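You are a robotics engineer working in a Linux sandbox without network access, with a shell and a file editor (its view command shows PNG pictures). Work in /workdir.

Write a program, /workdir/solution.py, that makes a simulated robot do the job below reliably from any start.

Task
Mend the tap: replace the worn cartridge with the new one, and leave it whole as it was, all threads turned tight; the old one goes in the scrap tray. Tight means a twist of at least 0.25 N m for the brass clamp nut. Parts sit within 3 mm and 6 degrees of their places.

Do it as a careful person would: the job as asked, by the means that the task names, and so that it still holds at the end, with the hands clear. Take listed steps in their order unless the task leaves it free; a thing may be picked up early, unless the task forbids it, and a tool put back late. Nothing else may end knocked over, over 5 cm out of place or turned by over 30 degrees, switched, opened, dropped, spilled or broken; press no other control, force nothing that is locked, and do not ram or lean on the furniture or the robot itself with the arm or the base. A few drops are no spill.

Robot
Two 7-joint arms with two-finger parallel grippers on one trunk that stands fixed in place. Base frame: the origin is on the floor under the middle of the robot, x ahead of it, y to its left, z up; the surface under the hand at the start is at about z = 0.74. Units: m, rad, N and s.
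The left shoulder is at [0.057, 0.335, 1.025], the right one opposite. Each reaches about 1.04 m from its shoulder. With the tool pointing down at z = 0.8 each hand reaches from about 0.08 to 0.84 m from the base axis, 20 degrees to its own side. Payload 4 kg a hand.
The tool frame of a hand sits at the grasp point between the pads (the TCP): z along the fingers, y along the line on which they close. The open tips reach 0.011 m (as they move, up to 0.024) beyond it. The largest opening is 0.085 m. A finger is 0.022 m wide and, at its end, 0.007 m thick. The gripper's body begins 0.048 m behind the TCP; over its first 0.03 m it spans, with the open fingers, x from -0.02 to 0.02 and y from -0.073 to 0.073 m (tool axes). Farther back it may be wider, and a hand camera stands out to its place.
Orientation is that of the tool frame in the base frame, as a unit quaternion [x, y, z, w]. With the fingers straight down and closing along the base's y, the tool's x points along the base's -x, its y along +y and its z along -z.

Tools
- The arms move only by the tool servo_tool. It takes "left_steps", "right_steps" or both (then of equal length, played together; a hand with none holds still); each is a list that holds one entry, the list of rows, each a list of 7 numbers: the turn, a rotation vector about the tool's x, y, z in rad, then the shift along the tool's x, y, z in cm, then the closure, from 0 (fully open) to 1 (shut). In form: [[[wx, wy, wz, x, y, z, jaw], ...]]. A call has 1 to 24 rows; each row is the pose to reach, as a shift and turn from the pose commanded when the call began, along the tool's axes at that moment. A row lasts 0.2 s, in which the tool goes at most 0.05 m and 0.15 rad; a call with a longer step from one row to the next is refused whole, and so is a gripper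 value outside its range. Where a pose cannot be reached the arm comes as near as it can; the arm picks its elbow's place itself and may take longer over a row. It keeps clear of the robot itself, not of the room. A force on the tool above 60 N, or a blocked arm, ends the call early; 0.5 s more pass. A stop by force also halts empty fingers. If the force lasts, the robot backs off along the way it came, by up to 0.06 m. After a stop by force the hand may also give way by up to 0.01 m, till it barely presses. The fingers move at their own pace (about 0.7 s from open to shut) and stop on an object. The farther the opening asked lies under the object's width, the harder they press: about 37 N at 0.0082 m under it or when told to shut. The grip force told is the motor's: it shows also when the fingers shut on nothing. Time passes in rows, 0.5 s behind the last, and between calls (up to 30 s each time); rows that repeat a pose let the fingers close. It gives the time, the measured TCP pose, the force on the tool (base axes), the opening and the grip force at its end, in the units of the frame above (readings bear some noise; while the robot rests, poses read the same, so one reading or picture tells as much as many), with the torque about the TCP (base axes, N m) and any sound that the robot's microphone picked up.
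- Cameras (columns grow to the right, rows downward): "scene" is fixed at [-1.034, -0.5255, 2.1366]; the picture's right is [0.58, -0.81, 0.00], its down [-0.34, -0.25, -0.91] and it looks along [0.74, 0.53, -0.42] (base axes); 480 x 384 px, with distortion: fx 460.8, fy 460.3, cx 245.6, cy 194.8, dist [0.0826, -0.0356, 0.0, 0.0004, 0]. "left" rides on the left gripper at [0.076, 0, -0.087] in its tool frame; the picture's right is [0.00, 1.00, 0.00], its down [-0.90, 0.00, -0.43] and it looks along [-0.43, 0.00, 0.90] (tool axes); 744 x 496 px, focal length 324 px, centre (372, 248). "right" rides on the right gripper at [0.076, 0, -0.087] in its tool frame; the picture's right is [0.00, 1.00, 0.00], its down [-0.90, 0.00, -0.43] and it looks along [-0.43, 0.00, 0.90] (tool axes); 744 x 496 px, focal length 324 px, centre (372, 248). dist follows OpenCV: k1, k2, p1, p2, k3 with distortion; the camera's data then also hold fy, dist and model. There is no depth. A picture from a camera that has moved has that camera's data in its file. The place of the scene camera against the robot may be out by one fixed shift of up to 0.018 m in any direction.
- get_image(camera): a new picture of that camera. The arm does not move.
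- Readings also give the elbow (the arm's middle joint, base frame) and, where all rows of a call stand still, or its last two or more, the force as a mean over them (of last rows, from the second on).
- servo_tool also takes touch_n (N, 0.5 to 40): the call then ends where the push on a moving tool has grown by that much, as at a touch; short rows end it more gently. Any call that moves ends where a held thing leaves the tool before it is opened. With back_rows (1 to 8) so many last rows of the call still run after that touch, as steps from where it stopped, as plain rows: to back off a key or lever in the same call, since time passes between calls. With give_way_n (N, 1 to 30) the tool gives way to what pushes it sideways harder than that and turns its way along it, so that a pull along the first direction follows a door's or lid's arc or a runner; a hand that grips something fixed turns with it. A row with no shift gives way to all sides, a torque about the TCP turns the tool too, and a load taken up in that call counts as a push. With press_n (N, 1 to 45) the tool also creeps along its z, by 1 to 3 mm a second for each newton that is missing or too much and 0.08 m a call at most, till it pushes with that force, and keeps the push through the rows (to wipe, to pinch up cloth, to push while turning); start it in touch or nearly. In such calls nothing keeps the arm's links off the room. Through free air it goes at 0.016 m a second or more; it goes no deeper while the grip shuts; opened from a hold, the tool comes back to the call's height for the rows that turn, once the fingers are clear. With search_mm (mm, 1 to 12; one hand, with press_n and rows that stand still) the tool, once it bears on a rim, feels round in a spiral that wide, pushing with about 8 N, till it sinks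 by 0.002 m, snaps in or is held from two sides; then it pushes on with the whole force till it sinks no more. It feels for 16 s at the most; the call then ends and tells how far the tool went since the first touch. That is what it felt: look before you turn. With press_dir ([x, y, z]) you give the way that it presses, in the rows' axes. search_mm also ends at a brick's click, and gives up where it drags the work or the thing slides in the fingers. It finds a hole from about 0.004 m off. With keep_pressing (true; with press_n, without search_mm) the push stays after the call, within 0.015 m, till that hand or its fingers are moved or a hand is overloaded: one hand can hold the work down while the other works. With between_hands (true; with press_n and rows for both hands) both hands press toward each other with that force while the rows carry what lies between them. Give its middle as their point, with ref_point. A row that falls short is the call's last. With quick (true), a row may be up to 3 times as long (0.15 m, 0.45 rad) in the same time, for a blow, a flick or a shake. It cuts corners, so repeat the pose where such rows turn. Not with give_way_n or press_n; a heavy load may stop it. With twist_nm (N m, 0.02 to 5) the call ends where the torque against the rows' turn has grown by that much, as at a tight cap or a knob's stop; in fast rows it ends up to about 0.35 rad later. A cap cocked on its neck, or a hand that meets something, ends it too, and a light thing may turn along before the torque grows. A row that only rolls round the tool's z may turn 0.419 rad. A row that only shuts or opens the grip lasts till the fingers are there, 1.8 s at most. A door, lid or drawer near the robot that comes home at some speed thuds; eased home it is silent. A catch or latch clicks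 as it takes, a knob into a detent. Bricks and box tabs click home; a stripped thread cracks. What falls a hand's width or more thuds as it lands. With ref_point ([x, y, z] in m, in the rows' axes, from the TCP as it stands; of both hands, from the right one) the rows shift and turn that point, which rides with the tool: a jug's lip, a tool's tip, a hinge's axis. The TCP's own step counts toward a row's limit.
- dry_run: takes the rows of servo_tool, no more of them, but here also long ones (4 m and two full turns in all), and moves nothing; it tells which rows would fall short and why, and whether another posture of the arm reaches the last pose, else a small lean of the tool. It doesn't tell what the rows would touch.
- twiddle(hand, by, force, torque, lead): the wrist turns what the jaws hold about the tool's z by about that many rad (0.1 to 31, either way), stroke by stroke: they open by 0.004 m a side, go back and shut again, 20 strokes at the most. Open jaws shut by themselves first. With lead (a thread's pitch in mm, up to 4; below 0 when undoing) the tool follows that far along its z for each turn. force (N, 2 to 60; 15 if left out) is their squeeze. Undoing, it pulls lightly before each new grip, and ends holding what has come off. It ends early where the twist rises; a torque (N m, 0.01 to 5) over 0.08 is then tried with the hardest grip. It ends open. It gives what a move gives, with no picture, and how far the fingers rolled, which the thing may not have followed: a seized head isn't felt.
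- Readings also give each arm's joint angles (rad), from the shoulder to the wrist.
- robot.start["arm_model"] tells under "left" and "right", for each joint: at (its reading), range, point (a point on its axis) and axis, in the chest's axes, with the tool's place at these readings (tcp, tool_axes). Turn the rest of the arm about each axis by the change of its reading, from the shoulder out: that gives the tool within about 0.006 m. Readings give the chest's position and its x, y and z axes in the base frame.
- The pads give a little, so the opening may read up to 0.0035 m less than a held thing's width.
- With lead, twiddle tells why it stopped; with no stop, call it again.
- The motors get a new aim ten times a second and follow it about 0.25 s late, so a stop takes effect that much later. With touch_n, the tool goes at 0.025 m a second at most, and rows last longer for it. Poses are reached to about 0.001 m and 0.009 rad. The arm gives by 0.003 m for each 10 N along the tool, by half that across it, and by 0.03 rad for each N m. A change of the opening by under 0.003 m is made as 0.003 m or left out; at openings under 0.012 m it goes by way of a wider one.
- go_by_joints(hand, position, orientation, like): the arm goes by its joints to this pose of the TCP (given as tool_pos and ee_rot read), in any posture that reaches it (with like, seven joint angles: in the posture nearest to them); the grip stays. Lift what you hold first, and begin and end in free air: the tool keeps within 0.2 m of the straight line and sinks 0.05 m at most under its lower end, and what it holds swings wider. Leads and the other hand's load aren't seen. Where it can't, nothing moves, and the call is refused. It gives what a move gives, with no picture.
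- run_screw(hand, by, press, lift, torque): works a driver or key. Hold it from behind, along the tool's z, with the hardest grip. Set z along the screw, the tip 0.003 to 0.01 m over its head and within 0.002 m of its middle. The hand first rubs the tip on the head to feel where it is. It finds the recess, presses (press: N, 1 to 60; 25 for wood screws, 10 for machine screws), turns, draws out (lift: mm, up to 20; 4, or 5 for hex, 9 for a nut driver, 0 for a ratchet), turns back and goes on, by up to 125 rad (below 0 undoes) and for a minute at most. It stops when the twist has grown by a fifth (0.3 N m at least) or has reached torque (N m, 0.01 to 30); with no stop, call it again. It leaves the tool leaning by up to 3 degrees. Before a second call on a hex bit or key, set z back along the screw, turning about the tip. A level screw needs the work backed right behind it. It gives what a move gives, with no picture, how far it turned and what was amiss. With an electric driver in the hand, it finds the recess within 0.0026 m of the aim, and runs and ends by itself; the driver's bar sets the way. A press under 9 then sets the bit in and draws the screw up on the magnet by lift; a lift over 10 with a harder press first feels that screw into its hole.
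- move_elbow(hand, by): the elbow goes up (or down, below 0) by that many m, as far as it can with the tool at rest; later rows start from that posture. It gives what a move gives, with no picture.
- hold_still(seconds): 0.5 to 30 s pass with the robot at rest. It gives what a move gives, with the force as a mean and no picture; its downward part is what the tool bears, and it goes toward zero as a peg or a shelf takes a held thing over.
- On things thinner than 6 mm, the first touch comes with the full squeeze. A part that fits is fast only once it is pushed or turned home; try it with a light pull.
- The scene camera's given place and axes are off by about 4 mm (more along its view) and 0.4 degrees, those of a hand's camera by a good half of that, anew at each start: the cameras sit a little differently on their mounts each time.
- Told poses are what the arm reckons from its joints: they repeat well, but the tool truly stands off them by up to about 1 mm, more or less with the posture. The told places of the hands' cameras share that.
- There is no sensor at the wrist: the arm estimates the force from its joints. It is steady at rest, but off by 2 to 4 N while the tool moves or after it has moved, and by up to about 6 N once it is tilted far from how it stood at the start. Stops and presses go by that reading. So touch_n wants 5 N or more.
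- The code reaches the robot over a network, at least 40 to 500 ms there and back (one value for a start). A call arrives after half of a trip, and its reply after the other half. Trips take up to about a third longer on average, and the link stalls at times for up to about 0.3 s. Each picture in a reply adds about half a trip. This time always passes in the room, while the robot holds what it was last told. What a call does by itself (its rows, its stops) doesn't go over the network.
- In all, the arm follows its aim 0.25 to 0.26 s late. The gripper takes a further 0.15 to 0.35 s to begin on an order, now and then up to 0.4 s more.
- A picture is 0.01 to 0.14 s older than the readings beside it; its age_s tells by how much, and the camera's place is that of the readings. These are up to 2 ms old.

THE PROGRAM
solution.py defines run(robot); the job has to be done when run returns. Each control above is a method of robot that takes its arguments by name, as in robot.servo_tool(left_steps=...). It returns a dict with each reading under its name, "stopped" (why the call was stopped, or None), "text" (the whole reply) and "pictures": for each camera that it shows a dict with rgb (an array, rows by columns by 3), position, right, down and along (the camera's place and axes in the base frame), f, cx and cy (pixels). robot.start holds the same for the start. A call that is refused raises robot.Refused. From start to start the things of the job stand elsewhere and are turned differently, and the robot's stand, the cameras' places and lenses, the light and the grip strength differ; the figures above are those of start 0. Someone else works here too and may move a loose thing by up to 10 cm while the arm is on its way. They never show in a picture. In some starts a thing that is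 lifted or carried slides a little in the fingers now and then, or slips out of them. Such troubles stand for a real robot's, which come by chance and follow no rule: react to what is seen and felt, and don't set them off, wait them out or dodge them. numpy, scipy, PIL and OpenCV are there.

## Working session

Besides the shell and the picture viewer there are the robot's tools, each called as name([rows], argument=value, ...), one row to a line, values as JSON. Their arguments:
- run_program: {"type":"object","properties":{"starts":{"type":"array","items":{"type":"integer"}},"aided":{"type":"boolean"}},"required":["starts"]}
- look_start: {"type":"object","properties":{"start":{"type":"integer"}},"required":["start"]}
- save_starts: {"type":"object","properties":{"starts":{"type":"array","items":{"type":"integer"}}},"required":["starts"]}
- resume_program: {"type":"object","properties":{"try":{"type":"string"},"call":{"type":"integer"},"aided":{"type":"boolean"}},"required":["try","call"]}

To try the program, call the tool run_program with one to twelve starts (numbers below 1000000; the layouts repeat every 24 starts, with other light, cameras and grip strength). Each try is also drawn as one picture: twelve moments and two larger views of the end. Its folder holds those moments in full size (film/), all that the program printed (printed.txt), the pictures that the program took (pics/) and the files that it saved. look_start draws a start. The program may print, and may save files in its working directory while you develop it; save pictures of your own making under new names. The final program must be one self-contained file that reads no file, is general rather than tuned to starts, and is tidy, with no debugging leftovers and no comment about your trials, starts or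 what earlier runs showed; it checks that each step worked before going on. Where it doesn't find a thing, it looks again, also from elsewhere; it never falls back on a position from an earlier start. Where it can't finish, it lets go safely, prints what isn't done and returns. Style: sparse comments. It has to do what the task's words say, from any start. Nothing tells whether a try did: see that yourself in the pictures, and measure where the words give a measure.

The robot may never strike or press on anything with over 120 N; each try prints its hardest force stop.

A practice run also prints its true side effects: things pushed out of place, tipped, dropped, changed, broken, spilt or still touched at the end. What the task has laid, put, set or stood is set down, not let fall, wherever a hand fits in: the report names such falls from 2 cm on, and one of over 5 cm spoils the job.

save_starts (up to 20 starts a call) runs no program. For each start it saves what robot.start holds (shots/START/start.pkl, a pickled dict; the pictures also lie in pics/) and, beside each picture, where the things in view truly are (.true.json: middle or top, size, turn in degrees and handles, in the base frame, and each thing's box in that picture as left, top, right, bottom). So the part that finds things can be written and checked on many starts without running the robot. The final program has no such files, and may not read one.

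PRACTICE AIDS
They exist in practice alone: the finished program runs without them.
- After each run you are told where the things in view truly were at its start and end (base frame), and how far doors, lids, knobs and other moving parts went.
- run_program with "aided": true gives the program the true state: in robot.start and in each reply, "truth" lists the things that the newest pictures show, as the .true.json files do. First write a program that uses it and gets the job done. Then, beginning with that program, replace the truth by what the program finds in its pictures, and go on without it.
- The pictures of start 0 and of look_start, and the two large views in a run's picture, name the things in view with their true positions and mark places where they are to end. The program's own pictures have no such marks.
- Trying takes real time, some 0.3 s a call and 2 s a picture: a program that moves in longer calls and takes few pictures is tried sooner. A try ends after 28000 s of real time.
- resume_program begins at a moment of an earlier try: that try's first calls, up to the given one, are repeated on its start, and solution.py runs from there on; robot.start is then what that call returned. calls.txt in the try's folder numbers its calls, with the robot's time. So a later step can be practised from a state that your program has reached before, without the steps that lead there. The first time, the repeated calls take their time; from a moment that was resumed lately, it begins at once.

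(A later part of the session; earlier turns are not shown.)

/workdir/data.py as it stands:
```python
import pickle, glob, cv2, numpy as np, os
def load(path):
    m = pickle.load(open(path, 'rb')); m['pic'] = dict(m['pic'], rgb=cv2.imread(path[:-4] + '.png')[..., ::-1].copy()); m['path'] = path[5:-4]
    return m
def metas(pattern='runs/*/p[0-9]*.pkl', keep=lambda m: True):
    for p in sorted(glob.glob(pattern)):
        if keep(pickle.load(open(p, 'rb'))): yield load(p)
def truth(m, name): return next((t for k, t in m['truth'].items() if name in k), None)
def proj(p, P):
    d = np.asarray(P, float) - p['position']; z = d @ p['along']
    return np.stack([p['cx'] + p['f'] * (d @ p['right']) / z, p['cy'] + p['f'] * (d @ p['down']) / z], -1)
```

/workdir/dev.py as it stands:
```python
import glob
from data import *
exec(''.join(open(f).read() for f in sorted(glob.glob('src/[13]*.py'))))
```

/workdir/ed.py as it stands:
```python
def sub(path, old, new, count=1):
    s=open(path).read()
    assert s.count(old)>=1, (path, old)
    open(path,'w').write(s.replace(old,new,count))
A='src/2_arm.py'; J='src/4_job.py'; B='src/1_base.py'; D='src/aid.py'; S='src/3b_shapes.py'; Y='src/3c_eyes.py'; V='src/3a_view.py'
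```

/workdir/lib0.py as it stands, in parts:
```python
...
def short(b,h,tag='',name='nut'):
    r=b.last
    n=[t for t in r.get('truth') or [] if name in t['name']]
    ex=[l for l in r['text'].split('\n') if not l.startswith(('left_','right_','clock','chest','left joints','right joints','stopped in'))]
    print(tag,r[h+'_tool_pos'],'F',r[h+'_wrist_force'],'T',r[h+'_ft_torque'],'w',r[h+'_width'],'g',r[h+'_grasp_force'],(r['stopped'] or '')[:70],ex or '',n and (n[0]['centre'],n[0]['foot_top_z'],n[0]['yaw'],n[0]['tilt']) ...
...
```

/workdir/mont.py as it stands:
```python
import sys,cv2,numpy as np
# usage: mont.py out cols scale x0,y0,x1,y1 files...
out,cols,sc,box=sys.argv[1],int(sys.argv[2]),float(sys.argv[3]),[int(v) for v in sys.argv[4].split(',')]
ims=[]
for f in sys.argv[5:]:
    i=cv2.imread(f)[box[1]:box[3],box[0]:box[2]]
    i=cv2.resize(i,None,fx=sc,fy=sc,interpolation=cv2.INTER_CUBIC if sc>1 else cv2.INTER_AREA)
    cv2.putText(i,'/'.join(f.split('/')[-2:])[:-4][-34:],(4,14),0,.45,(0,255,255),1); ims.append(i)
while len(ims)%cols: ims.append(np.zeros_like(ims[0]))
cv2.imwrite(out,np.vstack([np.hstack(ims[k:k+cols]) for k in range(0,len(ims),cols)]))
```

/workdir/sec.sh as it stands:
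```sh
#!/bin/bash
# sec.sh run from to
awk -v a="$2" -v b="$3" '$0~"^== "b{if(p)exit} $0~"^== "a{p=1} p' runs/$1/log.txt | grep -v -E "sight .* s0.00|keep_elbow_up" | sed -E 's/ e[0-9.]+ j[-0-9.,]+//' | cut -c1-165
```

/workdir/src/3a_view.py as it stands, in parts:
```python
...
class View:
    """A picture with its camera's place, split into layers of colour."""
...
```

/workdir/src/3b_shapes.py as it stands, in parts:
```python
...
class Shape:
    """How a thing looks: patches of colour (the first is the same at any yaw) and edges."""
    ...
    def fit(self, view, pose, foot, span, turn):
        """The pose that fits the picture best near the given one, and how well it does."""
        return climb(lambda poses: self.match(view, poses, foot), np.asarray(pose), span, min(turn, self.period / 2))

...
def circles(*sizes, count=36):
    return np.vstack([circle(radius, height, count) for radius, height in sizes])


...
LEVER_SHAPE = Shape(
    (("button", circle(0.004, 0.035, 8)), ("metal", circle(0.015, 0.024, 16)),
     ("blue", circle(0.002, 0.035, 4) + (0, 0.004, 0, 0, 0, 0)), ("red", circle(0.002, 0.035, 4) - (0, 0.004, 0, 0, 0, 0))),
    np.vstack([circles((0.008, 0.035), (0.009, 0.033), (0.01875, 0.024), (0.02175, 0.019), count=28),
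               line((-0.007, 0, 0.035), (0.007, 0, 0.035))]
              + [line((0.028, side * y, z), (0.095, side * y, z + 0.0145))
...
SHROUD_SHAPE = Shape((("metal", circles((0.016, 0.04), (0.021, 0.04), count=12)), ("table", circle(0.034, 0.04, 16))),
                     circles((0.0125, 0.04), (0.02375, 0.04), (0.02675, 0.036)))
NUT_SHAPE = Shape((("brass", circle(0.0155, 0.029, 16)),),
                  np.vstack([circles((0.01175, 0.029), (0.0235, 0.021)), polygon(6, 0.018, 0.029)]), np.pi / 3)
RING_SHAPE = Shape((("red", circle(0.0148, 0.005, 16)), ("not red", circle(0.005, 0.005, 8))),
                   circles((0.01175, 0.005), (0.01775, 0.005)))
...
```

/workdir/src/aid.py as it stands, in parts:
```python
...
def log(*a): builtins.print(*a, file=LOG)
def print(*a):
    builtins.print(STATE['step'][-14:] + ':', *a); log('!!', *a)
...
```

run_program(starts=[5,6,9,10,11,12,13,14,15,16], aided=true)

```text
start 5: the program ran to its end; ended at 601 s after 302 calls; force stops 0; side effects: none; picture: runs/039_start5/film.png
truly, at the start (base frame, m): new cartridge middle [0.615, 0.031, 0.777], turned 174.0 degrees; chrome shroud middle [0.645, 0.2, 0.87], turned -90.0 degrees; tap lever middle [0.606, 0.2, 0.908], turned -90.0 degrees; hot and cold button middle [0.645, 0.2, 0.92], turned -90.0 degrees; scrap tray top [0.723, -0.121, 0.744], turned -52.0 degrees
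truly, at the end (base frame, m): chrome shroud middle [0.645, 0.2, 0.87], turned -91.0 degrees; tap lever middle [0.606, 0.201, 0.908], turned -91.0 degrees; hot and cold button middle [0.645, 0.2, 0.92], turned -91.0 degrees; worn cartridge middle [0.722, -0.121, 0.781], turned -112.0 degrees; scrap tray top [0.723, -0.121, 0.744], turned -52.0 degrees
e tap's height: rise 0.6
 new cartridge: stem 0.3
and tighten it: twist 0.7866666666666666
hdraw the hand: The cartridge is replaced and the tap is whole.

start 6: the program ran to its end; ended at 657 s after 330 calls; force stops 0; side effects: none; picture: runs/039_start6/film.png
truly, at the start (base frame, m): new cartridge middle [0.78, 0.204, 0.777], turned 133.0 degrees; chrome shroud middle [0.645, 0.25, 0.87], turned -90.0 degrees; tap lever middle [0.606, 0.25, 0.908], turned -90.0 degrees; hot and cold button middle [0.645, 0.25, 0.92], turned -90.0 degrees; scrap tray top [0.528, 0.077, 0.744], turned 116.0 degrees; scrap tray middle [0.528, 0.077, 0.754], turned 116.0 degrees
truly, at the end (base frame, m): chrome shroud middle [0.645, 0.25, 0.87], turned -106.0 degrees; tap lever middle [0.606, 0.25, 0.908], turned -89.0 degrees; hot and cold button middle [0.645, 0.25, 0.92], turned -89.0 degrees; worn cartridge middle [0.527, 0.076, 0.781], turned -110.0 degrees; scrap tray top [0.528, 0.077, 0.744], turned 116.0 degrees
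e tap's height: rise 1.6
ge in the tray: retry: the worn cartridge left the fingers
 new cartridge: stem 0.1
and tighten it: twist 0.8600000000000001
hdraw the hand: The cartridge is replaced and the tap is whole.

start 9: the program ran to its end; ended at 568 s after 327 calls; force stops 0; side effects: none; picture: runs/039_start9/film.png
truly, at the start (base frame, m): new cartridge middle [0.632, 0.002, 0.777], turned -37.0 degrees; chrome shroud middle [0.645, 0.15, 0.87], turned -90.0 degrees; tap lever middle [0.606, 0.15, 0.908], turned -90.0 degrees; hot and cold button middle [0.645, 0.15, 0.92], turned -90.0 degrees; scrap tray top [0.774, -0.014, 0.744], turned -43.0 degrees
truly, at the end (base frame, m): chrome shroud middle [0.645, 0.15, 0.87], turned -22.0 degrees; tap lever middle [0.606, 0.15, 0.908], turned -90.0 degrees; hot and cold button middle [0.645, 0.15, 0.92], turned -90.0 degrees; worn cartridge middle [0.775, -0.012, 0.781], turned -99.0 degrees; scrap tray top [0.774, -0.014, 0.744], turned -43.0 degrees
e tap's height: rise 0.7
 new cartridge: stem 0.2
and tighten it: twist 0.9366666666666668
fit the shroud: retry: the shroud stopped 24 mm short of its seat
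hdraw the hand: The cartridge is replaced and the tap is whole.

start 10: the program ran to its end; ended at 596 s after 340 calls; force stops 0; side effects: none; picture: runs/039_start10/film.png
truly, at the start (base frame, m): new cartridge middle [0.582, -0.196, 0.777], turned -72.0 degrees; chrome shroud middle [0.645, 0.05, 0.87], turned -90.0 degrees; tap lever middle [0.606, 0.05, 0.908], turned -90.0 degrees; hot and cold button middle [0.645, 0.05, 0.92], turned -90.0 degrees; scrap tray top [0.783, -0.072, 0.744], turned 80.0 degrees
truly, at the end (base frame, m): chrome shroud middle [0.645, 0.05, 0.87], turned -37.0 degrees; tap lever middle [0.606, 0.05, 0.908], turned -90.0 degrees; hot and cold button middle [0.645, 0.05, 0.92], turned -90.0 degrees; worn cartridge middle [0.785, -0.073, 0.781], turned -92.0 degrees; scrap tray top [0.783, -0.072, 0.744], turned 80.0 degrees
e tap's height: rise 0.5
 new cartridge: stem 0.0
fit the ring: retry: the ring stopped 18 mm short of its seat
and tighten it: twist 0.7766666666666666
hdraw the hand: The cartridge is replaced and the tap is whole.

start 11: the program ran to its end; ended at 535 s after 305 calls; force stops 0; side effects: none; picture: runs/039_start11/film.png
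truly, at the start (base frame, m): new cartridge middle [0.457, -0.135, 0.777], turned -127.0 degrees; chrome shroud middle [0.555, -0.1, 0.87], turned 90.0 degrees; tap lever middle [0.594, -0.1, 0.908], turned 90.0 degrees; hot and cold button middle [0.555, -0.1, 0.92], turned 90.0 degrees; scrap tray top [0.65, 0.119, 0.744], turned 43.0 degrees; tap leaflet middle [0.411, -0.428, 0.873], turned 74.0 degrees; scrap tray middle [0.65, 0.119, 0.754], turned 43.0 degrees
truly, at the end (base frame, m): new cartridge middle [0.555, -0.1, 0.87], turned -90.0 degrees; chrome shroud middle [0.555, -0.1, 0.87], turned 50.0 degrees; tap lever middle [0.594, -0.1, 0.908], turned 90.0 degrees; hot and cold button middle [0.555, -0.1, 0.92], turned 90.0 degrees; worn cartridge middle [0.654, 0.123, 0.781], turned 104.0 degrees; scrap tray top [0.65, 0.119, 0.744], turned 43.0 degrees; tap leaflet middle [0.411, -0.428, 0.873], turned 74.0 degrees
e tap's height: rise 1.2
 new cartridge: stem 0.4
and tighten it: twist 0.7566666666666667
hdraw the hand: The cartridge is replaced and the tap is whole.

start 12: the program ran to its end; ended at 832 s after 390 calls; force stops 0; side effects: none; picture: runs/039_start12/film.png
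truly, at the start (base frame, m): new cartridge middle [0.521, 0.185, 0.777], turned 129.0 degrees; chrome shroud middle [0.695, 0.15, 0.87], turned -90.0 degrees; tap lever middle [0.656, 0.15, 0.908], turned -90.0 degrees; hot and cold button middle [0.695, 0.15, 0.92], turned -90.0 degrees; scrap tray top [0.67, -0.069, 0.744], turned 168.0 degrees
truly, at the end (base frame, m): chrome shroud middle [0.695, 0.15, 0.87], turned -62.0 degrees; tap lever middle [0.656, 0.15, 0.908], turned -90.0 degrees; hot and cold button middle [0.695, 0.15, 0.92], turned -90.0 degrees; worn cartridge middle [0.672, -0.067, 0.781], turned -111.0 degrees; scrap tray top [0.67, -0.069, 0.744], turned 168.0 degrees
e tap's height: rise 0.4
ge in the tray: retry: the worn cartridge left the fingers
 new cartridge: stem 0.4
and tighten it: retry: the nut stopped 14 mm short of its seat
and tighten it: retry: the nut stopped 14 mm short of its seat
and tighten it: retry: the nut stopped 14 mm short of its seat
and tighten it: retry: the nut stopped 13 mm short of its seat
and tighten it: twist 0.9033333333333333
hdraw the hand: The cartridge is replaced and the tap is whole.

start 13: the program ran to its end; ended at 519 s after 299 calls; force stops 0; side effects: none; picture: runs/039_start13/film.png
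truly, at the start (base frame, m): new cartridge middle [0.461, -0.069, 0.777], turned 91.0 degrees; chrome shroud middle [0.555, -0.1, 0.87], turned 90.0 degrees; tap lever middle [0.594, -0.1, 0.908], turned 90.0 degrees; hot and cold button middle [0.555, -0.1, 0.92], turned 90.0 degrees; scrap tray top [0.511, 0.11, 0.744], turned -49.0 degrees; tap leaflet middle [0.325, -0.278, 0.873], turned 90.0 degrees; scrap tray middle [0.511, 0.11, 0.754], turned -49.0 degrees
truly, at the end (base frame, m): new cartridge middle [0.556, -0.1, 0.87], turned 90.0 degrees; chrome shroud middle [0.555, -0.1, 0.87], turned 45.0 degrees; tap lever middle [0.595, -0.1, 0.908], turned 90.0 degrees; hot and cold button middle [0.555, -0.1, 0.92], turned 90.0 degrees; worn cartridge middle [0.512, 0.109, 0.781], turned 110.0 degrees; scrap tray top [0.511, 0.11, 0.744], turned -49.0 degrees; tap leaflet middle [0.325, -0.278, 0.873], turned 90.0 degrees
e tap's height: rise 1.0
 new cartridge: stem 0.0
and tighten it: twist 0.9400000000000001
hdraw the hand: The cartridge is replaced and the tap is whole.

start 14: the program ran to its end; ended at 299 s after 153 calls; force stops 0; side effects: none; picture: runs/039_start14/film.png
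truly, at the start (base frame, m): new cartridge middle [0.559, -0.057, 0.777], turned 154.0 degrees; chrome shroud middle [0.695, 0.1, 0.87], turned -90.0 degrees; tap lever middle [0.656, 0.1, 0.908], turned -90.0 degrees; hot and cold button middle [0.695, 0.1, 0.92], turned -90.0 degrees; scrap tray top [0.604, -0.217, 0.744], turned -82.0 degrees
truly, at the end (base frame, m): new cartridge middle [0.559, -0.057, 0.777], turned 154.0 degrees; chrome shroud middle [0.695, 0.1, 0.87], turned -90.0 degrees; tap lever middle [0.508, 0.203, 0.758], turned 48.0 degrees; hot and cold button middle [0.531, 0.17, 0.75], turned 48.0 degrees; worn cartridge middle [0.695, 0.1, 0.87], turned -90.0 degrees; scrap tray top [0.604, -0.217, 0.744], turned -82.0 degrees
 off the lever: retry: the lever left the fingers
 off the lever: retry: the lever is not to be seen
 off the lever: retry: the lever is not to be seen
 off the lever: retry: the lever is not to be seen
 off the lever: retry: the lever is not to be seen
 off the lever: retry: the lever is not to be seen
 off the lever: Could not take off the lever: the lever is not to be seen.
 off the lever: Not done: take off the lever; feel the tap's height; take off the shroud; unscrew the nut; take off the ring; put the worn cartridge in the tray; fit the new cartridge; fit the ring; screw on the nut and tighten it; fit the shroud; fit the lever; withdraw the hand.

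start 15: the program ran to its end; ended at 744 s after 350 calls; force stops 0; side effects: none; picture: runs/039_start15/film.png
truly, at the start (base frame, m): new cartridge middle [0.82, 0.099, 0.777], turned -131.0 degrees; chrome shroud middle [0.695, 0.15, 0.87], turned -90.0 degrees; tap lever middle [0.656, 0.15, 0.908], turned -90.0 degrees; hot and cold button middle [0.695, 0.15, 0.92], turned -90.0 degrees; scrap tray top [0.615, -0.067, 0.744], turned -66.0 degrees; scrap tray middle [0.615, -0.067, 0.754], turned -66.0 degrees
truly, at the end (base frame, m): chrome shroud middle [0.695, 0.15, 0.87], turned -84.0 degrees; tap lever middle [0.656, 0.15, 0.908], turned -91.0 degrees; hot and cold button middle [0.695, 0.149, 0.92], turned -91.0 degrees; worn cartridge middle [0.612, -0.066, 0.781], turned -110.0 degrees; scrap tray top [0.615, -0.067, 0.744], turned -66.0 degrees
e tap's height: rise 0.8
 new cartridge: stem -0.1
fit the ring: retry: the ring is not where it was
and tighten it: retry: the nut stopped 12 mm short of its seat
and tighten it: twist 0.82
hdraw the hand: The cartridge is replaced and the tap is whole.

start 16: the program ran to its end; ended at 649 s after 319 calls; force stops 0; side effects: none; picture: runs/039_start16/film.png
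truly, at the start (base frame, m): new cartridge middle [0.513, -0.051, 0.777], turned 92.0 degrees; chrome shroud middle [0.645, 0.1, 0.87], turned -90.0 degrees; tap lever middle [0.606, 0.1, 0.908], turned -90.0 degrees; hot and cold button middle [0.645, 0.1, 0.92], turned -90.0 degrees; scrap tray top [0.552, -0.263, 0.744], turned -67.0 degrees; scrap tray middle [0.552, -0.263, 0.754], turned -67.0 degrees
truly, at the end (base frame, m): chrome shroud middle [0.645, 0.1, 0.87], turned -79.0 degrees; tap lever middle [0.606, 0.1, 0.908], turned -90.0 degrees; hot and cold button middle [0.645, 0.1, 0.92], turned -90.0 degrees; worn cartridge middle [0.552, -0.265, 0.781], turned -119.0 degrees; scrap tray top [0.552, -0.263, 0.744], turned -67.0 degrees
e tap's height: rise 0.3
 new cartridge: stem -0.1
fit the ring: retry: the ring stopped 18 mm short of its seat
and tighten it: twist 0.8866666666666667
hdraw the hand: The cartridge is replaced and the tap is whole.
```

```bash
cd /workdir && cat > tr.sh <<'E'
#!/bin/bash
# tr.sh glob : troubles
for d in runs/$1; do echo "-- ${d#runs/}"; grep -E "\*\*|retry|JUMP|left the tool.*thud" $d/log.txt | uniq | sed -E 's/ e[0-9.]+ j[-0-9.,]+//; s/^ +//' | cut -c1-${2:-130} | head -${3:-14}; done
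E
chmod +x tr.sh; ./tr.sh '039_*'; grep -c untangle runs/039_*/log.txt | tr '\n' ' '
```

```text
-- 039_start10
!! retry: the ring stopped 18 mm short of its seat
-- 039_start11
-- 039_start12
** changed |d thrust 588 225 z757 y-106 t0 -> |d thrust 590 226 z740 y-106 t0
** slid worn cartridge [-14.5   0.   23.4] 0 -74 -> [-41.9   1.   52.5] 1 -74
!! retry: the worn cartridge left the fingers
** slid worn cartridge [-16.5   0.6  25.4] 0 -74 -> [-16.    0.2  25.3] 5 -75
** changed |orn cart 670 -67 z744 y-109 t4 -> |orn cart 672 -67 z744 y-111 t0
!! retry: the nut stopped 14 mm short of its seat
** slid brass clamp nut [-1.7  0.3 10.9] 0 -103 -> [-2.1  0.4 15.3] 0 -102
!! retry: the nut stopped 14 mm short of its seat
** slid brass clamp nut [-1.6  0.1 10.3] 0 -82 -> [-2.4 -0.4 10.3] 3 -82
!! retry: the nut stopped 13 mm short of its seat
** slid brass clamp nut [-2.7  0.2 10. ] 3 -82 -> [-2.4 -0.1  9.5] 0 -81
** slid brass clamp nut [-1.9  0.3 10.4] 0 -72 -> [-2.2 -0.1 12.5] 1 -77
-- 039_start13
-- 039_start14
** slid tap lever [6.4 0.8 3.2] 0 -74 -> [-190.4   28.9   68. ] 134 67
64 park/look_down_on/travel l 628.6 168.3 929.4 f-0.315 F -2 2 0 T0.17 w30.4 g0 the held thing left the tool;  heard: thud |tap le
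!! retry: the lever left the fingers
!! retry: the lever is not to be seen
-- 039_start15
** slid worn cartridge [-14.4   0.   23.6] 3 -75 -> [-14.6   0.5  24.4] 0 -75
** changed |d thrust 638 401 z740 y-106 t0 -> |d thrust 593 420 z740 y-105 t0
** changed |d thrust 593 420 z740 y-105 t0 -> |d thrust 558 435 z740 y-105 t0
!! retry: the ring is not where it was
sight ring True s0.56 [559. 433.] JUMP |d thrust 557 435 z740 y-105 t0
!! retry: the nut stopped 12 mm short of its seat
-- 039_start16
sight scrap tray True s0.38 [ 541. -241.] JUMP |scrap tr 552 -263 z740 y-67 t0
sight scrap tray True s0.59 [ 550. -265.] JUMP |scrap tr 552 -263 z740 y-67 t0
** slid red thrust ring [-0.5 -0.3 19.9] 0 -78 -> [-0.7 -0.2 19.6] 11 -77
!! retry: the ring stopped 18 mm short of its seat
** slid red thrust ring [-1.1 -0.3 20.2] 11 -76 -> [-0.8 -0.2 20.2] 6 -76
** changed |d thrust 389 113 z741 y-98 t6 -> |d thrust 389 113 z740 y-97 t0
-- 039_start5
-- 039_start6
** slid red thrust ring [ 0.7  0.3 21.4] 0 -91 -> [ 0.9 -0.2 20.6] 0 -108
** slid worn cartridge [-8.4  0.  27.5] 0 -82 -> [-24.   -0.4  57.4] 1 -82
!! retry: the worn cartridge left the fingers
-- 039_start9
!! retry: the shroud stopped 24 mm short of its seat
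runs/039_start10/log.txt:0 runs/039_start11/log.txt:0 runs/039_start12/log.txt:6 runs/039_start13/log.txt:0 runs/039_start14/log.txt:0 runs/039_start15/log.txt:2 runs/039_start16/log.txt:0 runs/039_start5/log.txt:0 runs/039_start6/log.txt:0 runs/039_start9/log.txt:0 
```

```bash
cd /workdir && ./sec.sh 039_start14 "take off the lever" zzz | head -26; ./sec.sh 039_start12 "screw on" zzz | grep -E "over|slide_on|fit nut|close_on" | head -22; grep -E "tap \[" runs/039_*/log.txt | cut -c10-; grep -B3 "retry: the worn cartridge left" runs/039_start{6,12}/log.txt -h| sed -E 's/ e[0-9.]+ j[-0-9.,]+//' | cut -c1-170
```

```text
== take off the lever
46 n_tap/look_at_tap/travel l 694.9 100.5 954.5 f0.016 F -0 0 -1 T0.09 w85.2 g0  
   pic p05 look_at_tap 
   height lever -0.5 s0.51 270.7 |tap leve 656 100 z890 y-90 t0
49 tap/over/over_tap/travel l 688.7 102.7 952.0 f-0.283 F -0 2 1 T0.1 w64.4 g0  
51 off/grip_on_tap/lower_to l 688.6 102.9 916.9 f-0.283 F -2 2 2 T0.15 w64.4 g0  
53 tap/close_on/set_opening l 688.2 102.4 917.7 f-0.284 F -3 0 2 T0.2 w43.5 g40  
58 go/take_off/pull_off l 688.3 102.3 917.9 f-0.285 F 0 1 2 T0.13 w43.5 g40  |tap leve 656 100 z890 y-90 t0
60 pull_off/draw_out/lift l 688.2 102.5 952.6 f-0.286 F -1 2 -2 T-0.03 w43.5 g40  heard: pop |tap leve 656 100 z924 y-90 t0
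   ** slid tap lever [6.4 0.8 3.2] 0 -74 -> [-190.4   28.9   68. ] 134 67
64 park/look_down_on/travel l 628.6 168.3 929.4 f-0.315 F -2 2 0 T0.17 w30.4 g0 the held thing left the tool;  heard: thud |tap leve 508 203 z729 y49 t134
!! retry: the lever left the fingers
65 recover/set_opening l 628.6 168.3 929.3 f-0.316 F -2 2 0 T0.17 w64.4 g0  
67 recover/lift l 628.3 167.9 979.5 f-0.316 F -0 1 2 T0.13 w64.4 g0  
   pic p06 locate 
70 genexpr>/lookouts/travel l 628.1 168.1 1039.8 f-0.286 F -1 1 1 T0.08 w85.2 g0  
   pic p07 lookouts 
72 genexpr>/lookouts/travel l 628.8 308.5 1039.9 f-0.050 F -1 3 -0 T0.07 w85.2 g0  
   pic p08 lookouts 
76 genexpr>/lookouts/travel l 628.9 28.0 1039.6 f-0.500 F -1 2 1 T0.06 w85.2 g0  
   pic p09 lookouts 
79 genexpr>/lookouts/travel l 488.0 168.5 1040.1 f-0.371 F -0 1 2 T0.18 w85.2 g0  
   pic p10 lookouts 
82 genexpr>/lookouts/travel l 660.5 80.1 1039.1 f-0.402 F -1 2 -0 T0.11 w85.2 g0  
   pic p11 lookouts 
86 genexpr>/lookouts/travel l 659.1 360.2 1039.6 f0.045 F -1 2 1 T-0.02 w85.2 g0  
   fit nut [454.6 103.9] 126.1 s0.57 |ass clam 453 104 z740 y-143 t0
475 ick/close_on/set_opening l 455.1 104.1 765.9 f-0.507 F 0 1 1 T-0.05 w48.5 g40  
481 _on/over/over_tap/travel l 697.2 149.7 949.3 f1.037 F -1 0 -1 T-0.08 w48.5 g40  |ass clam 696 148 z923 y-54 t0
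   pic p25 over over
485 it_nut/slide_on/lower_to l 695.8 149.0 895.8 f1.036 F -0 -1 2 T0.01 w48.5 g40 TOUCH |ass clam 695 148 z870 y-54 t0
487 recover/lift l 695.9 149.4 946.3 f1.036 F 1 -0 -2 T-0.13 w48.5 g40  |ass clam 695 148 z920 y-54 t0
   fit nut [470.2 135.5] 142.6 s0.57 |ass clam 468 136 z740 y-129 t0
506 ick/close_on/set_opening l 470.4 135.3 765.0 f-0.448 F 0 1 2 T-0.03 w47.7 g40  
511 _on/over/over_tap/travel l 697.2 148.7 948.2 f1.029 F 1 0 -2 T-0.1 w47.7 g40  |ass clam 696 147 z923 y-45 t0
512 over/over_tap/settle l 696.1 149.2 949.5 f1.037 F 1 0 -1 T-0.05 w47.7 g39  |ass clam 695 147 z925 y-44 t0
   pic p28 over over
516 it_nut/slide_on/lower_to l 696.4 149.1 895.0 f1.037 F 1 1 2 T-0.1 w47.7 g40 TOUCH |ass clam 695 148 z870 y-44 t0
519 recover/lift l 695.6 149.6 944.9 f1.037 F 1 -0 -1 T-0.06 w47.7 g40  |ass clam 695 148 z920 y-44 t0
   fit nut [469.2 135.2] 150.4 s0.57 |ass clam 468 136 z740 y-118 t0
537 ick/close_on/set_opening l 469.1 135.3 765.5 f-0.443 F 0 -0 2 T-0.01 w48.5 g40  
543 _on/over/over_tap/travel l 695.9 149.6 949.4 f1.031 F 1 2 -0 T-0.14 w48.5 g40  |ass clam 695 148 z924 y-33 t0
   pic p31 over over
547 it_nut/slide_on/lower_to l 696.9 148.9 895.2 f1.031 F 1 1 0 T-0.08 w48.5 g40 TOUCH |ass clam 696 148 z870 y-33 t1
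549 recover/lift l 696.2 149.7 945.7 f1.034 F 2 1 -0 T-0.26 w48.5 g40  |ass clam 695 148 z920 y-33 t1
   fit nut [469.8 135. ] 163.9 s0.55 |ass clam 468 135 z740 y-108 t0
567 ick/close_on/set_opening l 470.1 135.0 764.9 f-0.441 F 0 0 1 T-0.04 w48.1 g40  
573 _on/over/over_tap/travel l 696.8 149.5 948.3 f1.036 F -2 0 1 T-0.11 w48.1 g40  |ass clam 696 148 z923 y-23 t0
start10/log.txt:   tap [645.6  49.3] 269.7389823984471 [ 0.6 -1.6  0. ]
start11/log.txt:   tap [555.8 -98.9] 90.16976527263135 [-0.2  1.   0. ]
start12/log.txt:   tap [696.3 149.6] 269.90874767107846 [ 2.7 -1.7  0. ]
start13/log.txt:   tap [554.8 -99.9] 89.6604694547373 [-0.3  0.1  0. ]
start14/log.txt:   tap [694.9 100.7] 270.6726913979196 [-0.2  1.6  0. ]
start15/log.txt:   tap [695.8 149. ] 270.0785129437098 [ 1.9 -1.1  0. ]
start16/log.txt:   tap [643.7  99.3] 269.6116584439737 [-1.6 -2.7  0. ]
start5/log.txt:   tap [644.8 198.7] 269.48433448950016 [0.8 0.3 0. ]
start6/log.txt:   tap [644.1 250.5] 270.5453674434461 [2.5 1.3 0. ]
start9/log.txt:   tap [645.9 150. ] 269.9511889892363 [ 2.3 -1.8  0. ]
276 go/scrap_worn/pull_off l 639.7 250.9 899.2 f-0.141 F -1 2 1 T-0.35 w22.8 g51  |orn cart 645 250 z834 y-90 t0
   ** slid worn cartridge [-8.4  0.  27.5] 0 -82 -> [-24.   -0.4  57.4] 1 -82
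279 pull_off/draw_out/lift l 639.4 250.6 945.9 f-0.141 F -2 -0 2 T-0.25 w6.3 g4 the held thing left the tool;  |orn cart 645 250 z848 y-90 t1
!! retry: the worn cartridge left the fingers
--
313 go/scrap_worn/pull_off l 690.5 151.4 898.1 f-0.271 F -0 -0 2 T0.05 w22.8 g40  |orn cart 695 150 z834 y-90 t0
   ** slid worn cartridge [-14.5   0.   23.4] 0 -74 -> [-41.9   1.   52.5] 1 -74
315 pull_off/draw_out/lift l 690.6 151.9 943.1 f-0.273 F 0 -2 1 T0.13 w8.4 g0 the held thing left the tool;  |orn cart 694 150 z839 y-90 t1
!! retry: the worn cartridge left the fingers
```

```bash
cd /workdir
python - <<'E'
from data import *
m=load('runs/039_start14/p06.pkl')
for k,t in m['truth'].items():
    if 'lever' in k or 'button' in k: print(t)
from scipy.spatial.transform import Rotation as R
for nm,key in (('ring','thrust'),('nut','nut'),('shroud','shroud'),('lever','button'),('new cartridge','new cart')):
    rows=[]
    for p in sorted(glob.glob('runs/03[89]*/p*.pkl')):
        m=pickle.load(open(p,'rb'))
        if m['note']=='over' and m['held']==nm:
            t=truth(m,key)
            if not t: continue
            tap=np.round(np.array(m['tap'][0])/0.005)*0.005
            c=np.array(t['centre']); r=R.from_quat(m['quat'])
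            rows.append([*(r.inv().apply(c-m['pos'])[:2]*1000), *(r.inv().apply([*(m['pos'][:2]-tap),0])[:2]*1000), np.linalg.norm(c[:2]-tap)*1000])
    a=np.array(rows); print(nm,len(a),'inhand mean',a[:,:2].mean(0).round(1),'sd',a[:,:2].std(0).round(1),'told-tap',a[:,2:4].mean(0).round(1),a[:,2:4].std(0).round(1),'total',np.sort(a[:,4]).round(1))
E
python mont.py v/a.png 2 0.9 0,0,744,496 runs/039_start14/p06.png runs/039_start14/p07.png runs/038_start4/p22.png runs/038_start4/p23.png
```

```text
{'name': 'tap lever', 'centre': [0.508, 0.203, 0.758], 'size': [0.044, 0.123, 0.035], 'yaw': 48.0, 'tilt': 134, 'foot_top_z': [0.73, 0.787]}
{'name': 'hot and cold button', 'centre': [0.531, 0.17, 0.75], 'size': [0.018, 0.018, 0.011], 'yaw': 48.0, 'tilt': 134, 'foot_top_z': [0.739, 0.76]}
ring 29 inhand mean [-1.1 -0. ] sd [0.8 0.4] told-tap [0.1 0.7] [0.9 0.8] total [0.  0.  0.  1.  1.  1.  1.  1.  1.  1.  1.  1.4 1.4 1.4 1.4 1.4 1.4 1.4
 1.4 1.4 2.  2.2 2.2 2.2 2.2 2.2 2.2 2.2 2.8]
nut 19 inhand mean [-0.8 -0. ] sd [1.3 0.4] told-tap [-0.1  0.6] [0.8 0.9] total [0.  0.  0.  1.  1.  1.  1.  1.4 1.4 1.4 1.4 2.  2.  2.  2.2 2.2 3.  3.
 4.1]
shroud 14 inhand mean [-0.1 -0. ] sd [1.1 0.5] told-tap [0.3 0.1] [0.9 0.7] total [0.  0.  0.  0.  1.  1.  1.  1.  1.  1.  1.  1.4 2.  2. ]
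lever 13 inhand mean [-0.3 -0. ] sd [0.9 0.6] told-tap [0.  0.3] [0.8 0.7] total [0. 0. 0. 0. 0. 1. 1. 1. 1. 1. 1. 1. 1.]
new cartridge 17 inhand mean [-0.5  0.1] sd [1.  0.5] told-tap [-0.1  0.3] [0.8 0.7] total [0.  0.  0.  0.  0.  1.  1.  1.  1.  1.4 1.4 1.4 1.4 1.4 1.4 1.4 2. ]
```

View /workdir/v/a.png

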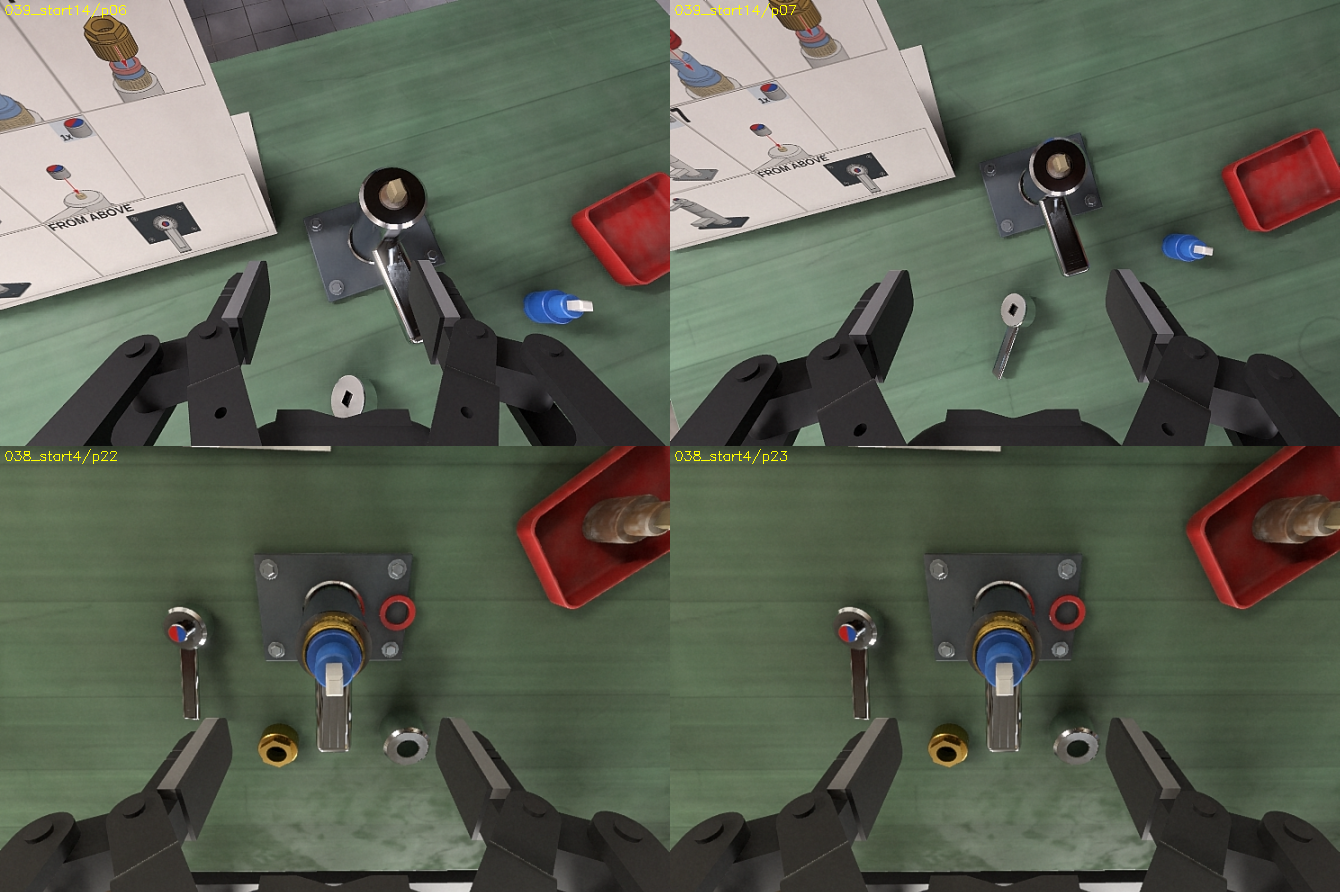

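```bash
cd /workdir && for r in 12 10 9 16; do grep -B1 -m1 "stopped .* short" runs/039_start$r/log.txt | head -1 | sed -E 's/ e[0-9.]+ j[-0-9.,]+//' | cut -c1-150; t=$(grep -B2 -m1 "stopped .* short" runs/039_start$r/log.txt | grep lower_to | cut -d' ' -f1); awk -v t=$t '$2>t-1 && $2<t+1' runs/039_start$r/calls.txt; done
cat > solution.py <<'E'
import numpy as np
def run(robot):
    s=robot.start
    jaw=1-max(s['left_width']-(0.009 if s['left_width']<0.04 else 0.014),0)/0.085
    for n in (8,):
        r=robot.servo_tool(left_steps=[[[0,0,0,0,0,0,jaw]]*3],press_n=n,search_mm=4)
        print(s['left_tool_pos'],r['left_tool_pos'],r['left_wrist_force'],round(r['clock']-s['clock'],1),[l for l in r['text'].split('\n') if not l.startswith(('left_','right_','chest','clock'))])
    t=robot.get_image(camera='left').get('truth') or []
    print([(x['name'],x['centre'],x['tilt']) for x in t if abs(x['centre'][0]-r['left_tool_pos'][0])<0.01 and abs(x['centre'][1]-r['left_tool_pos'][1])<0.01])
E
```

```text
485 it_nut/slide_on/lower_to l 695.8 149.0 895.8 f1.036 F -0 -1 2 T0.01 w48.5 g40 TOUCH |ass clam 695 148 z870 y-54 t0
210 485.1 s servo_tool
365 t_ring/slide_on/lower_to l 645.8 49.4 910.4 f-0.002 F 3 2 1 T-0.09 w35.2 g35 TOUCH |d thrust 645 50 z887 y-59 t1
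195 365.0 s servo_tool
489 shroud/slide_on/lower_to l 645.3 149.5 907.1 f-0.004 F 1 0 -2 T-0.12 w53.2 g42 TOUCH |chrome s 645 150 z875 y-36 t0
272 489.1 s servo_tool
386 t_ring/slide_on/lower_to l 643.7 98.8 909.6 f-0.006 F -0 -1 0 T-0.01 w34.1 g33 TOUCH |d thrust 643 99 z884 y-77 t11
179 386.5 s servo_tool
```

resume_program(try="039_start12", call=210, aided=true)

```text
start 12: the program crashed; ended at 489 s after 2 calls; force stops 0; side effects: tp nut is still touched; picture: runs/040_start12/film.png
truly, at the start (base frame, m): new cartridge middle [0.521, 0.185, 0.777], turned 129.0 degrees; chrome shroud middle [0.695, 0.15, 0.87], turned -90.0 degrees; tap lever middle [0.656, 0.15, 0.908], turned -90.0 degrees; hot and cold button middle [0.695, 0.15, 0.92], turned -90.0 degrees; scrap tray top [0.67, -0.069, 0.744], turned 168.0 degrees
truly, at the end (base frame, m): new cartridge middle [0.696, 0.15, 0.871], turned 90.0 degrees; brass clamp nut middle [0.695, 0.15, 0.875], turned -55.0 degrees; chrome shroud middle [0.557, 0.056, 0.76], turned -90.0 degrees; tap lever middle [0.606, 0.296, 0.758], turned -90.0 degrees; hot and cold button middle [0.646, 0.296, 0.77], turned -90.0 degrees; worn cartridge middle [0.672, -0.067, 0.781], turned -111.0 degrees; scrap tray top [0.67, -0.069, 0.744], turned 168.0 degrees; scrap tray middle [0.67, -0.069, 0.754], turned 168.0 degrees; tap leaflet middle [0.9, 0.356, 0.873], turned -94.0 degrees
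[0.696, 0.1491, 0.8956] [0.696, 0.1513, 0.8863] [0.4, 0.8, -0.2] 3.5 ["left joints allow a turn about the tool's z of: [4.538, -1.92]", 'the left tool went since the first touch: [-0.0002, 0.0021, -0.0094]', 'stopped in row 3 (left hand): it sank and bears again, or is held from two sides; the commanded pose is now the measured one']
Traceback (most recent call last):
  File "solution.py", line 9, in run
    print([(x['name'],x['centre'],x['tilt']) for x in t if abs(x['centre'][0]-r['left_tool_pos'][0])<0.01 and abs(x['centre'][1]-r['left_tool_pos'][1])<0.01])
                                                               ~^^^^^^^^^^
KeyError: 'centre'
```

resume_program(try="039_start10", call=195, aided=true)

```text
start 10: the program crashed; ended at 374 s after 2 calls; force stops 0; side effects: tp ring is still touched; picture: runs/041_start10/film.png
truly, at the start (base frame, m): new cartridge middle [0.582, -0.196, 0.777], turned -72.0 degrees; chrome shroud middle [0.645, 0.05, 0.87], turned -90.0 degrees; tap lever middle [0.606, 0.05, 0.908], turned -90.0 degrees; hot and cold button middle [0.645, 0.05, 0.92], turned -90.0 degrees; scrap tray top [0.783, -0.072, 0.744], turned 80.0 degrees
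truly, at the end (base frame, m): new cartridge middle [0.646, 0.05, 0.871], turned -90.0 degrees; red thrust ring middle [0.646, 0.049, 0.873], turned -60.0 degrees; brass clamp nut middle [0.526, 0.153, 0.754], turned -147.0 degrees; chrome shroud middle [0.414, -0.128, 0.76], turned -90.0 degrees; tap lever middle [0.471, -0.033, 0.758], turned -99.0 degrees; hot and cold button middle [0.51, -0.039, 0.77], turned -99.0 degrees; worn cartridge middle [0.785, -0.073, 0.781], turned -92.0 degrees; scrap tray top [0.783, -0.072, 0.744], turned 80.0 degrees; scrap tray middle [0.783, -0.072, 0.754], turned 80.0 degrees; tap leaflet middle [0.782, 0.381, 0.873], turned -103.0 degrees
[0.6458, 0.0493, 0.9101] [0.6476, 0.0489, 0.8931] [1.5, 0.6, 0.3] 8.4 ["left joints allow a turn about the tool's z of: [3.84, -2.793]", 'the left tool went since the first touch: [0.0016, -0.0007, 0.0]', 'stopped in row 3 (left hand): it sank and bears again, or is held from two sides; the commanded pose is now the measured one']
Traceback (most recent call last):
  File "solution.py", line 9, in run
    print([(x['name'],x['centre'],x['tilt']) for x in t if abs(x['centre'][0]-r['left_tool_pos'][0])<0.01 and abs(x['centre'][1]-r['left_tool_pos'][1])<0.01])
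                                                               ~^^^^^^^^^^
KeyError: 'centre'
```

resume_program(try="039_start9", call=272, aided=true)

```text
start 9: the program crashed; ended at 496 s after 2 calls; force stops 0; side effects: tp shroud is still touched; picture: runs/042_start9/film.png
truly, at the start (base frame, m): new cartridge middle [0.632, 0.002, 0.777], turned -37.0 degrees; chrome shroud middle [0.645, 0.15, 0.87], turned -90.0 degrees; tap lever middle [0.606, 0.15, 0.908], turned -90.0 degrees; hot and cold button middle [0.645, 0.15, 0.92], turned -90.0 degrees; scrap tray top [0.774, -0.014, 0.744], turned -43.0 degrees
truly, at the end (base frame, m): new cartridge middle [0.646, 0.15, 0.87], turned -90.0 degrees; brass clamp nut middle [0.645, 0.15, 0.87], turned -97.0 degrees; chrome shroud middle [0.645, 0.15, 0.871], turned -37.0 degrees; tap lever middle [0.598, 0.297, 0.758], turned -91.0 degrees; hot and cold button middle [0.638, 0.296, 0.77], turned -91.0 degrees; worn cartridge middle [0.775, -0.012, 0.781], turned -99.0 degrees; scrap tray top [0.774, -0.014, 0.744], turned -43.0 degrees; scrap tray middle [0.774, -0.014, 0.754], turned -43.0 degrees; tap leaflet middle [0.832, 0.475, 0.873], turned -83.0 degrees
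[0.6451, 0.1495, 0.9067] [0.6441, 0.1498, 0.8828] [-0.2, 0.4, 0.4] 6.5 ["left joints allow a turn about the tool's z of: [3.84, -3.142]", 'the left tool went since the first touch: [-0.0012, 0.0002, 0.0001]', 'stopped in row 3 (left hand): it sank and bears again, or is held from two sides; the commanded pose is now the measured one']
Traceback (most recent call last):
  File "solution.py", line 9, in run
    print([(x['name'],x['centre'],x['tilt']) for x in t if abs(x['centre'][0]-r['left_tool_pos'][0])<0.01 and abs(x['centre'][1]-r['left_tool_pos'][1])<0.01])
                                                               ~^^^^^^^^^^
KeyError: 'centre'
```

resume_program(try="039_start16", call=179, aided=true)

```text
start 16: the program crashed; ended at 394 s after 2 calls; force stops 0; side effects: tp ring is still touched; picture: runs/043_start16/film.png
truly, at the start (base frame, m): new cartridge middle [0.513, -0.051, 0.777], turned 92.0 degrees; chrome shroud middle [0.645, 0.1, 0.87], turned -90.0 degrees; tap lever middle [0.606, 0.1, 0.908], turned -90.0 degrees; hot and cold button middle [0.645, 0.1, 0.92], turned -90.0 degrees; scrap tray top [0.552, -0.263, 0.744], turned -67.0 degrees; scrap tray middle [0.552, -0.263, 0.754], turned -67.0 degrees
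truly, at the end (base frame, m): new cartridge middle [0.645, 0.1, 0.871], turned 90.0 degrees; red thrust ring middle [0.645, 0.1, 0.875], turned -77.0 degrees; brass clamp nut middle [0.486, 0.177, 0.754], turned -146.0 degrees; chrome shroud middle [0.479, 0.041, 0.76], turned -90.0 degrees; tap lever middle [0.593, 0.252, 0.758], turned -95.0 degrees; hot and cold button middle [0.632, 0.248, 0.77], turned -95.0 degrees; worn cartridge middle [0.552, -0.265, 0.781], turned -119.0 degrees; scrap tray top [0.552, -0.263, 0.744], turned -67.0 degrees; tap leaflet middle [0.851, 0.295, 0.873], turned -85.0 degrees; scrap tray middle [0.552, -0.263, 0.754], turned -67.0 degrees
[0.6436, 0.0987, 0.9097] [0.6463, 0.1, 0.8951] [-0.7, -0.7, 1.7] 6.8 ["left joints allow a turn about the tool's z of: [3.84, -2.967]", 'the left tool went since the first touch: [0.0026, 0.0013, -0.0137]', 'stopped in row 3 (left hand): it sank and bears again, or is held from two sides; the commanded pose is now the measured one']
Traceback (most recent call last):
  File "solution.py", line 9, in run
    print([(x['name'],x['centre'],x['tilt']) for x in t if abs(x['centre'][0]-r['left_tool_pos'][0])<0.01 and abs(x['centre'][1]-r['left_tool_pos'][1])<0.01])
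                                                               ~^^^^^^^^^^
KeyError: 'centre'
```

```bash
cd /workdir
cat > t_bias.py <<'E'
from dev import *
def items(key,step):
    for m in metas('runs/03[589]*/p*.pkl',lambda m:m['who']=='pick' and step in m['step']):
        t=truth(m,key)
        if t and t['tilt']<2 and np.linalg.norm(np.array(t['centre'][:2])-m['pos'][:2])<0.02:
            r=Rotation.from_quat(m['quat']); yield View(m['pic'],-r.apply(m['err'])),t,r
def test(sh,its,name):
    o=[]
    for v,t,r in its:
        p,s=sh.fit(v,[*t['centre'][:2],0.0],0,0.008,0.8); o.append([*(r.inv().apply([*(p[:2]-t['centre'][:2]),0])[:2]*1000),s])
    o=np.array(o); print(name,len(o),o.mean(0).round(2),o.std(0).round(2),o[:,2].min().round(2))
its=list(items('thrust','ring'))
test(RING_SHAPE,its,'ring')
for h in (0.003,0.004): test(Shape(RING_SHAPE.patches,circles((0.01175,h),(0.01775,h))),its,h)
test(Shape(RING_SHAPE.patches,circles((0.01175,.005),(0.01775,.005),(0.01175,0),(0.01775,0))),its,'both')
its=list(items('nut','nut')); test(NUT_SHAPE,its,'nut')
its=list(items('shroud','shroud')); test(SHROUD_SHAPE,its,'shroud')
its=list(items('button','lever'))
o=np.array([r.inv().apply([*(LEVER_SHAPE.fit(v,[*t['centre'][:2],np.radians(t['yaw']-90)],0,0.008,0.3)[0][:2]-t['centre'][:2]),0])[:2]*1000 for v,t,r in its]); print('lever',o.mean(0).round(2),o.std(0).round(2))
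E
python t_bias.py
```

```text
ring 32 [0.96 0.48 0.56] [0.8  0.7  0.02] 0.52
0.003 32 [-0.2   0.45  0.55] [0.75 0.71 0.02] 0.49
0.004 32 [0.42 0.46 0.56] [0.8  0.69 0.02] 0.51
both 32 [0.23 0.45 0.46] [0.65 0.68 0.01] 0.43
nut 22 [0.64 0.04 0.55] [1.01 0.64 0.03] 0.5
shroud 15 [ 0.53 -0.08  0.51] [0.95 0.64 0.06] 0.41
lever [0.18 0.05] [0.87 0.71]
```

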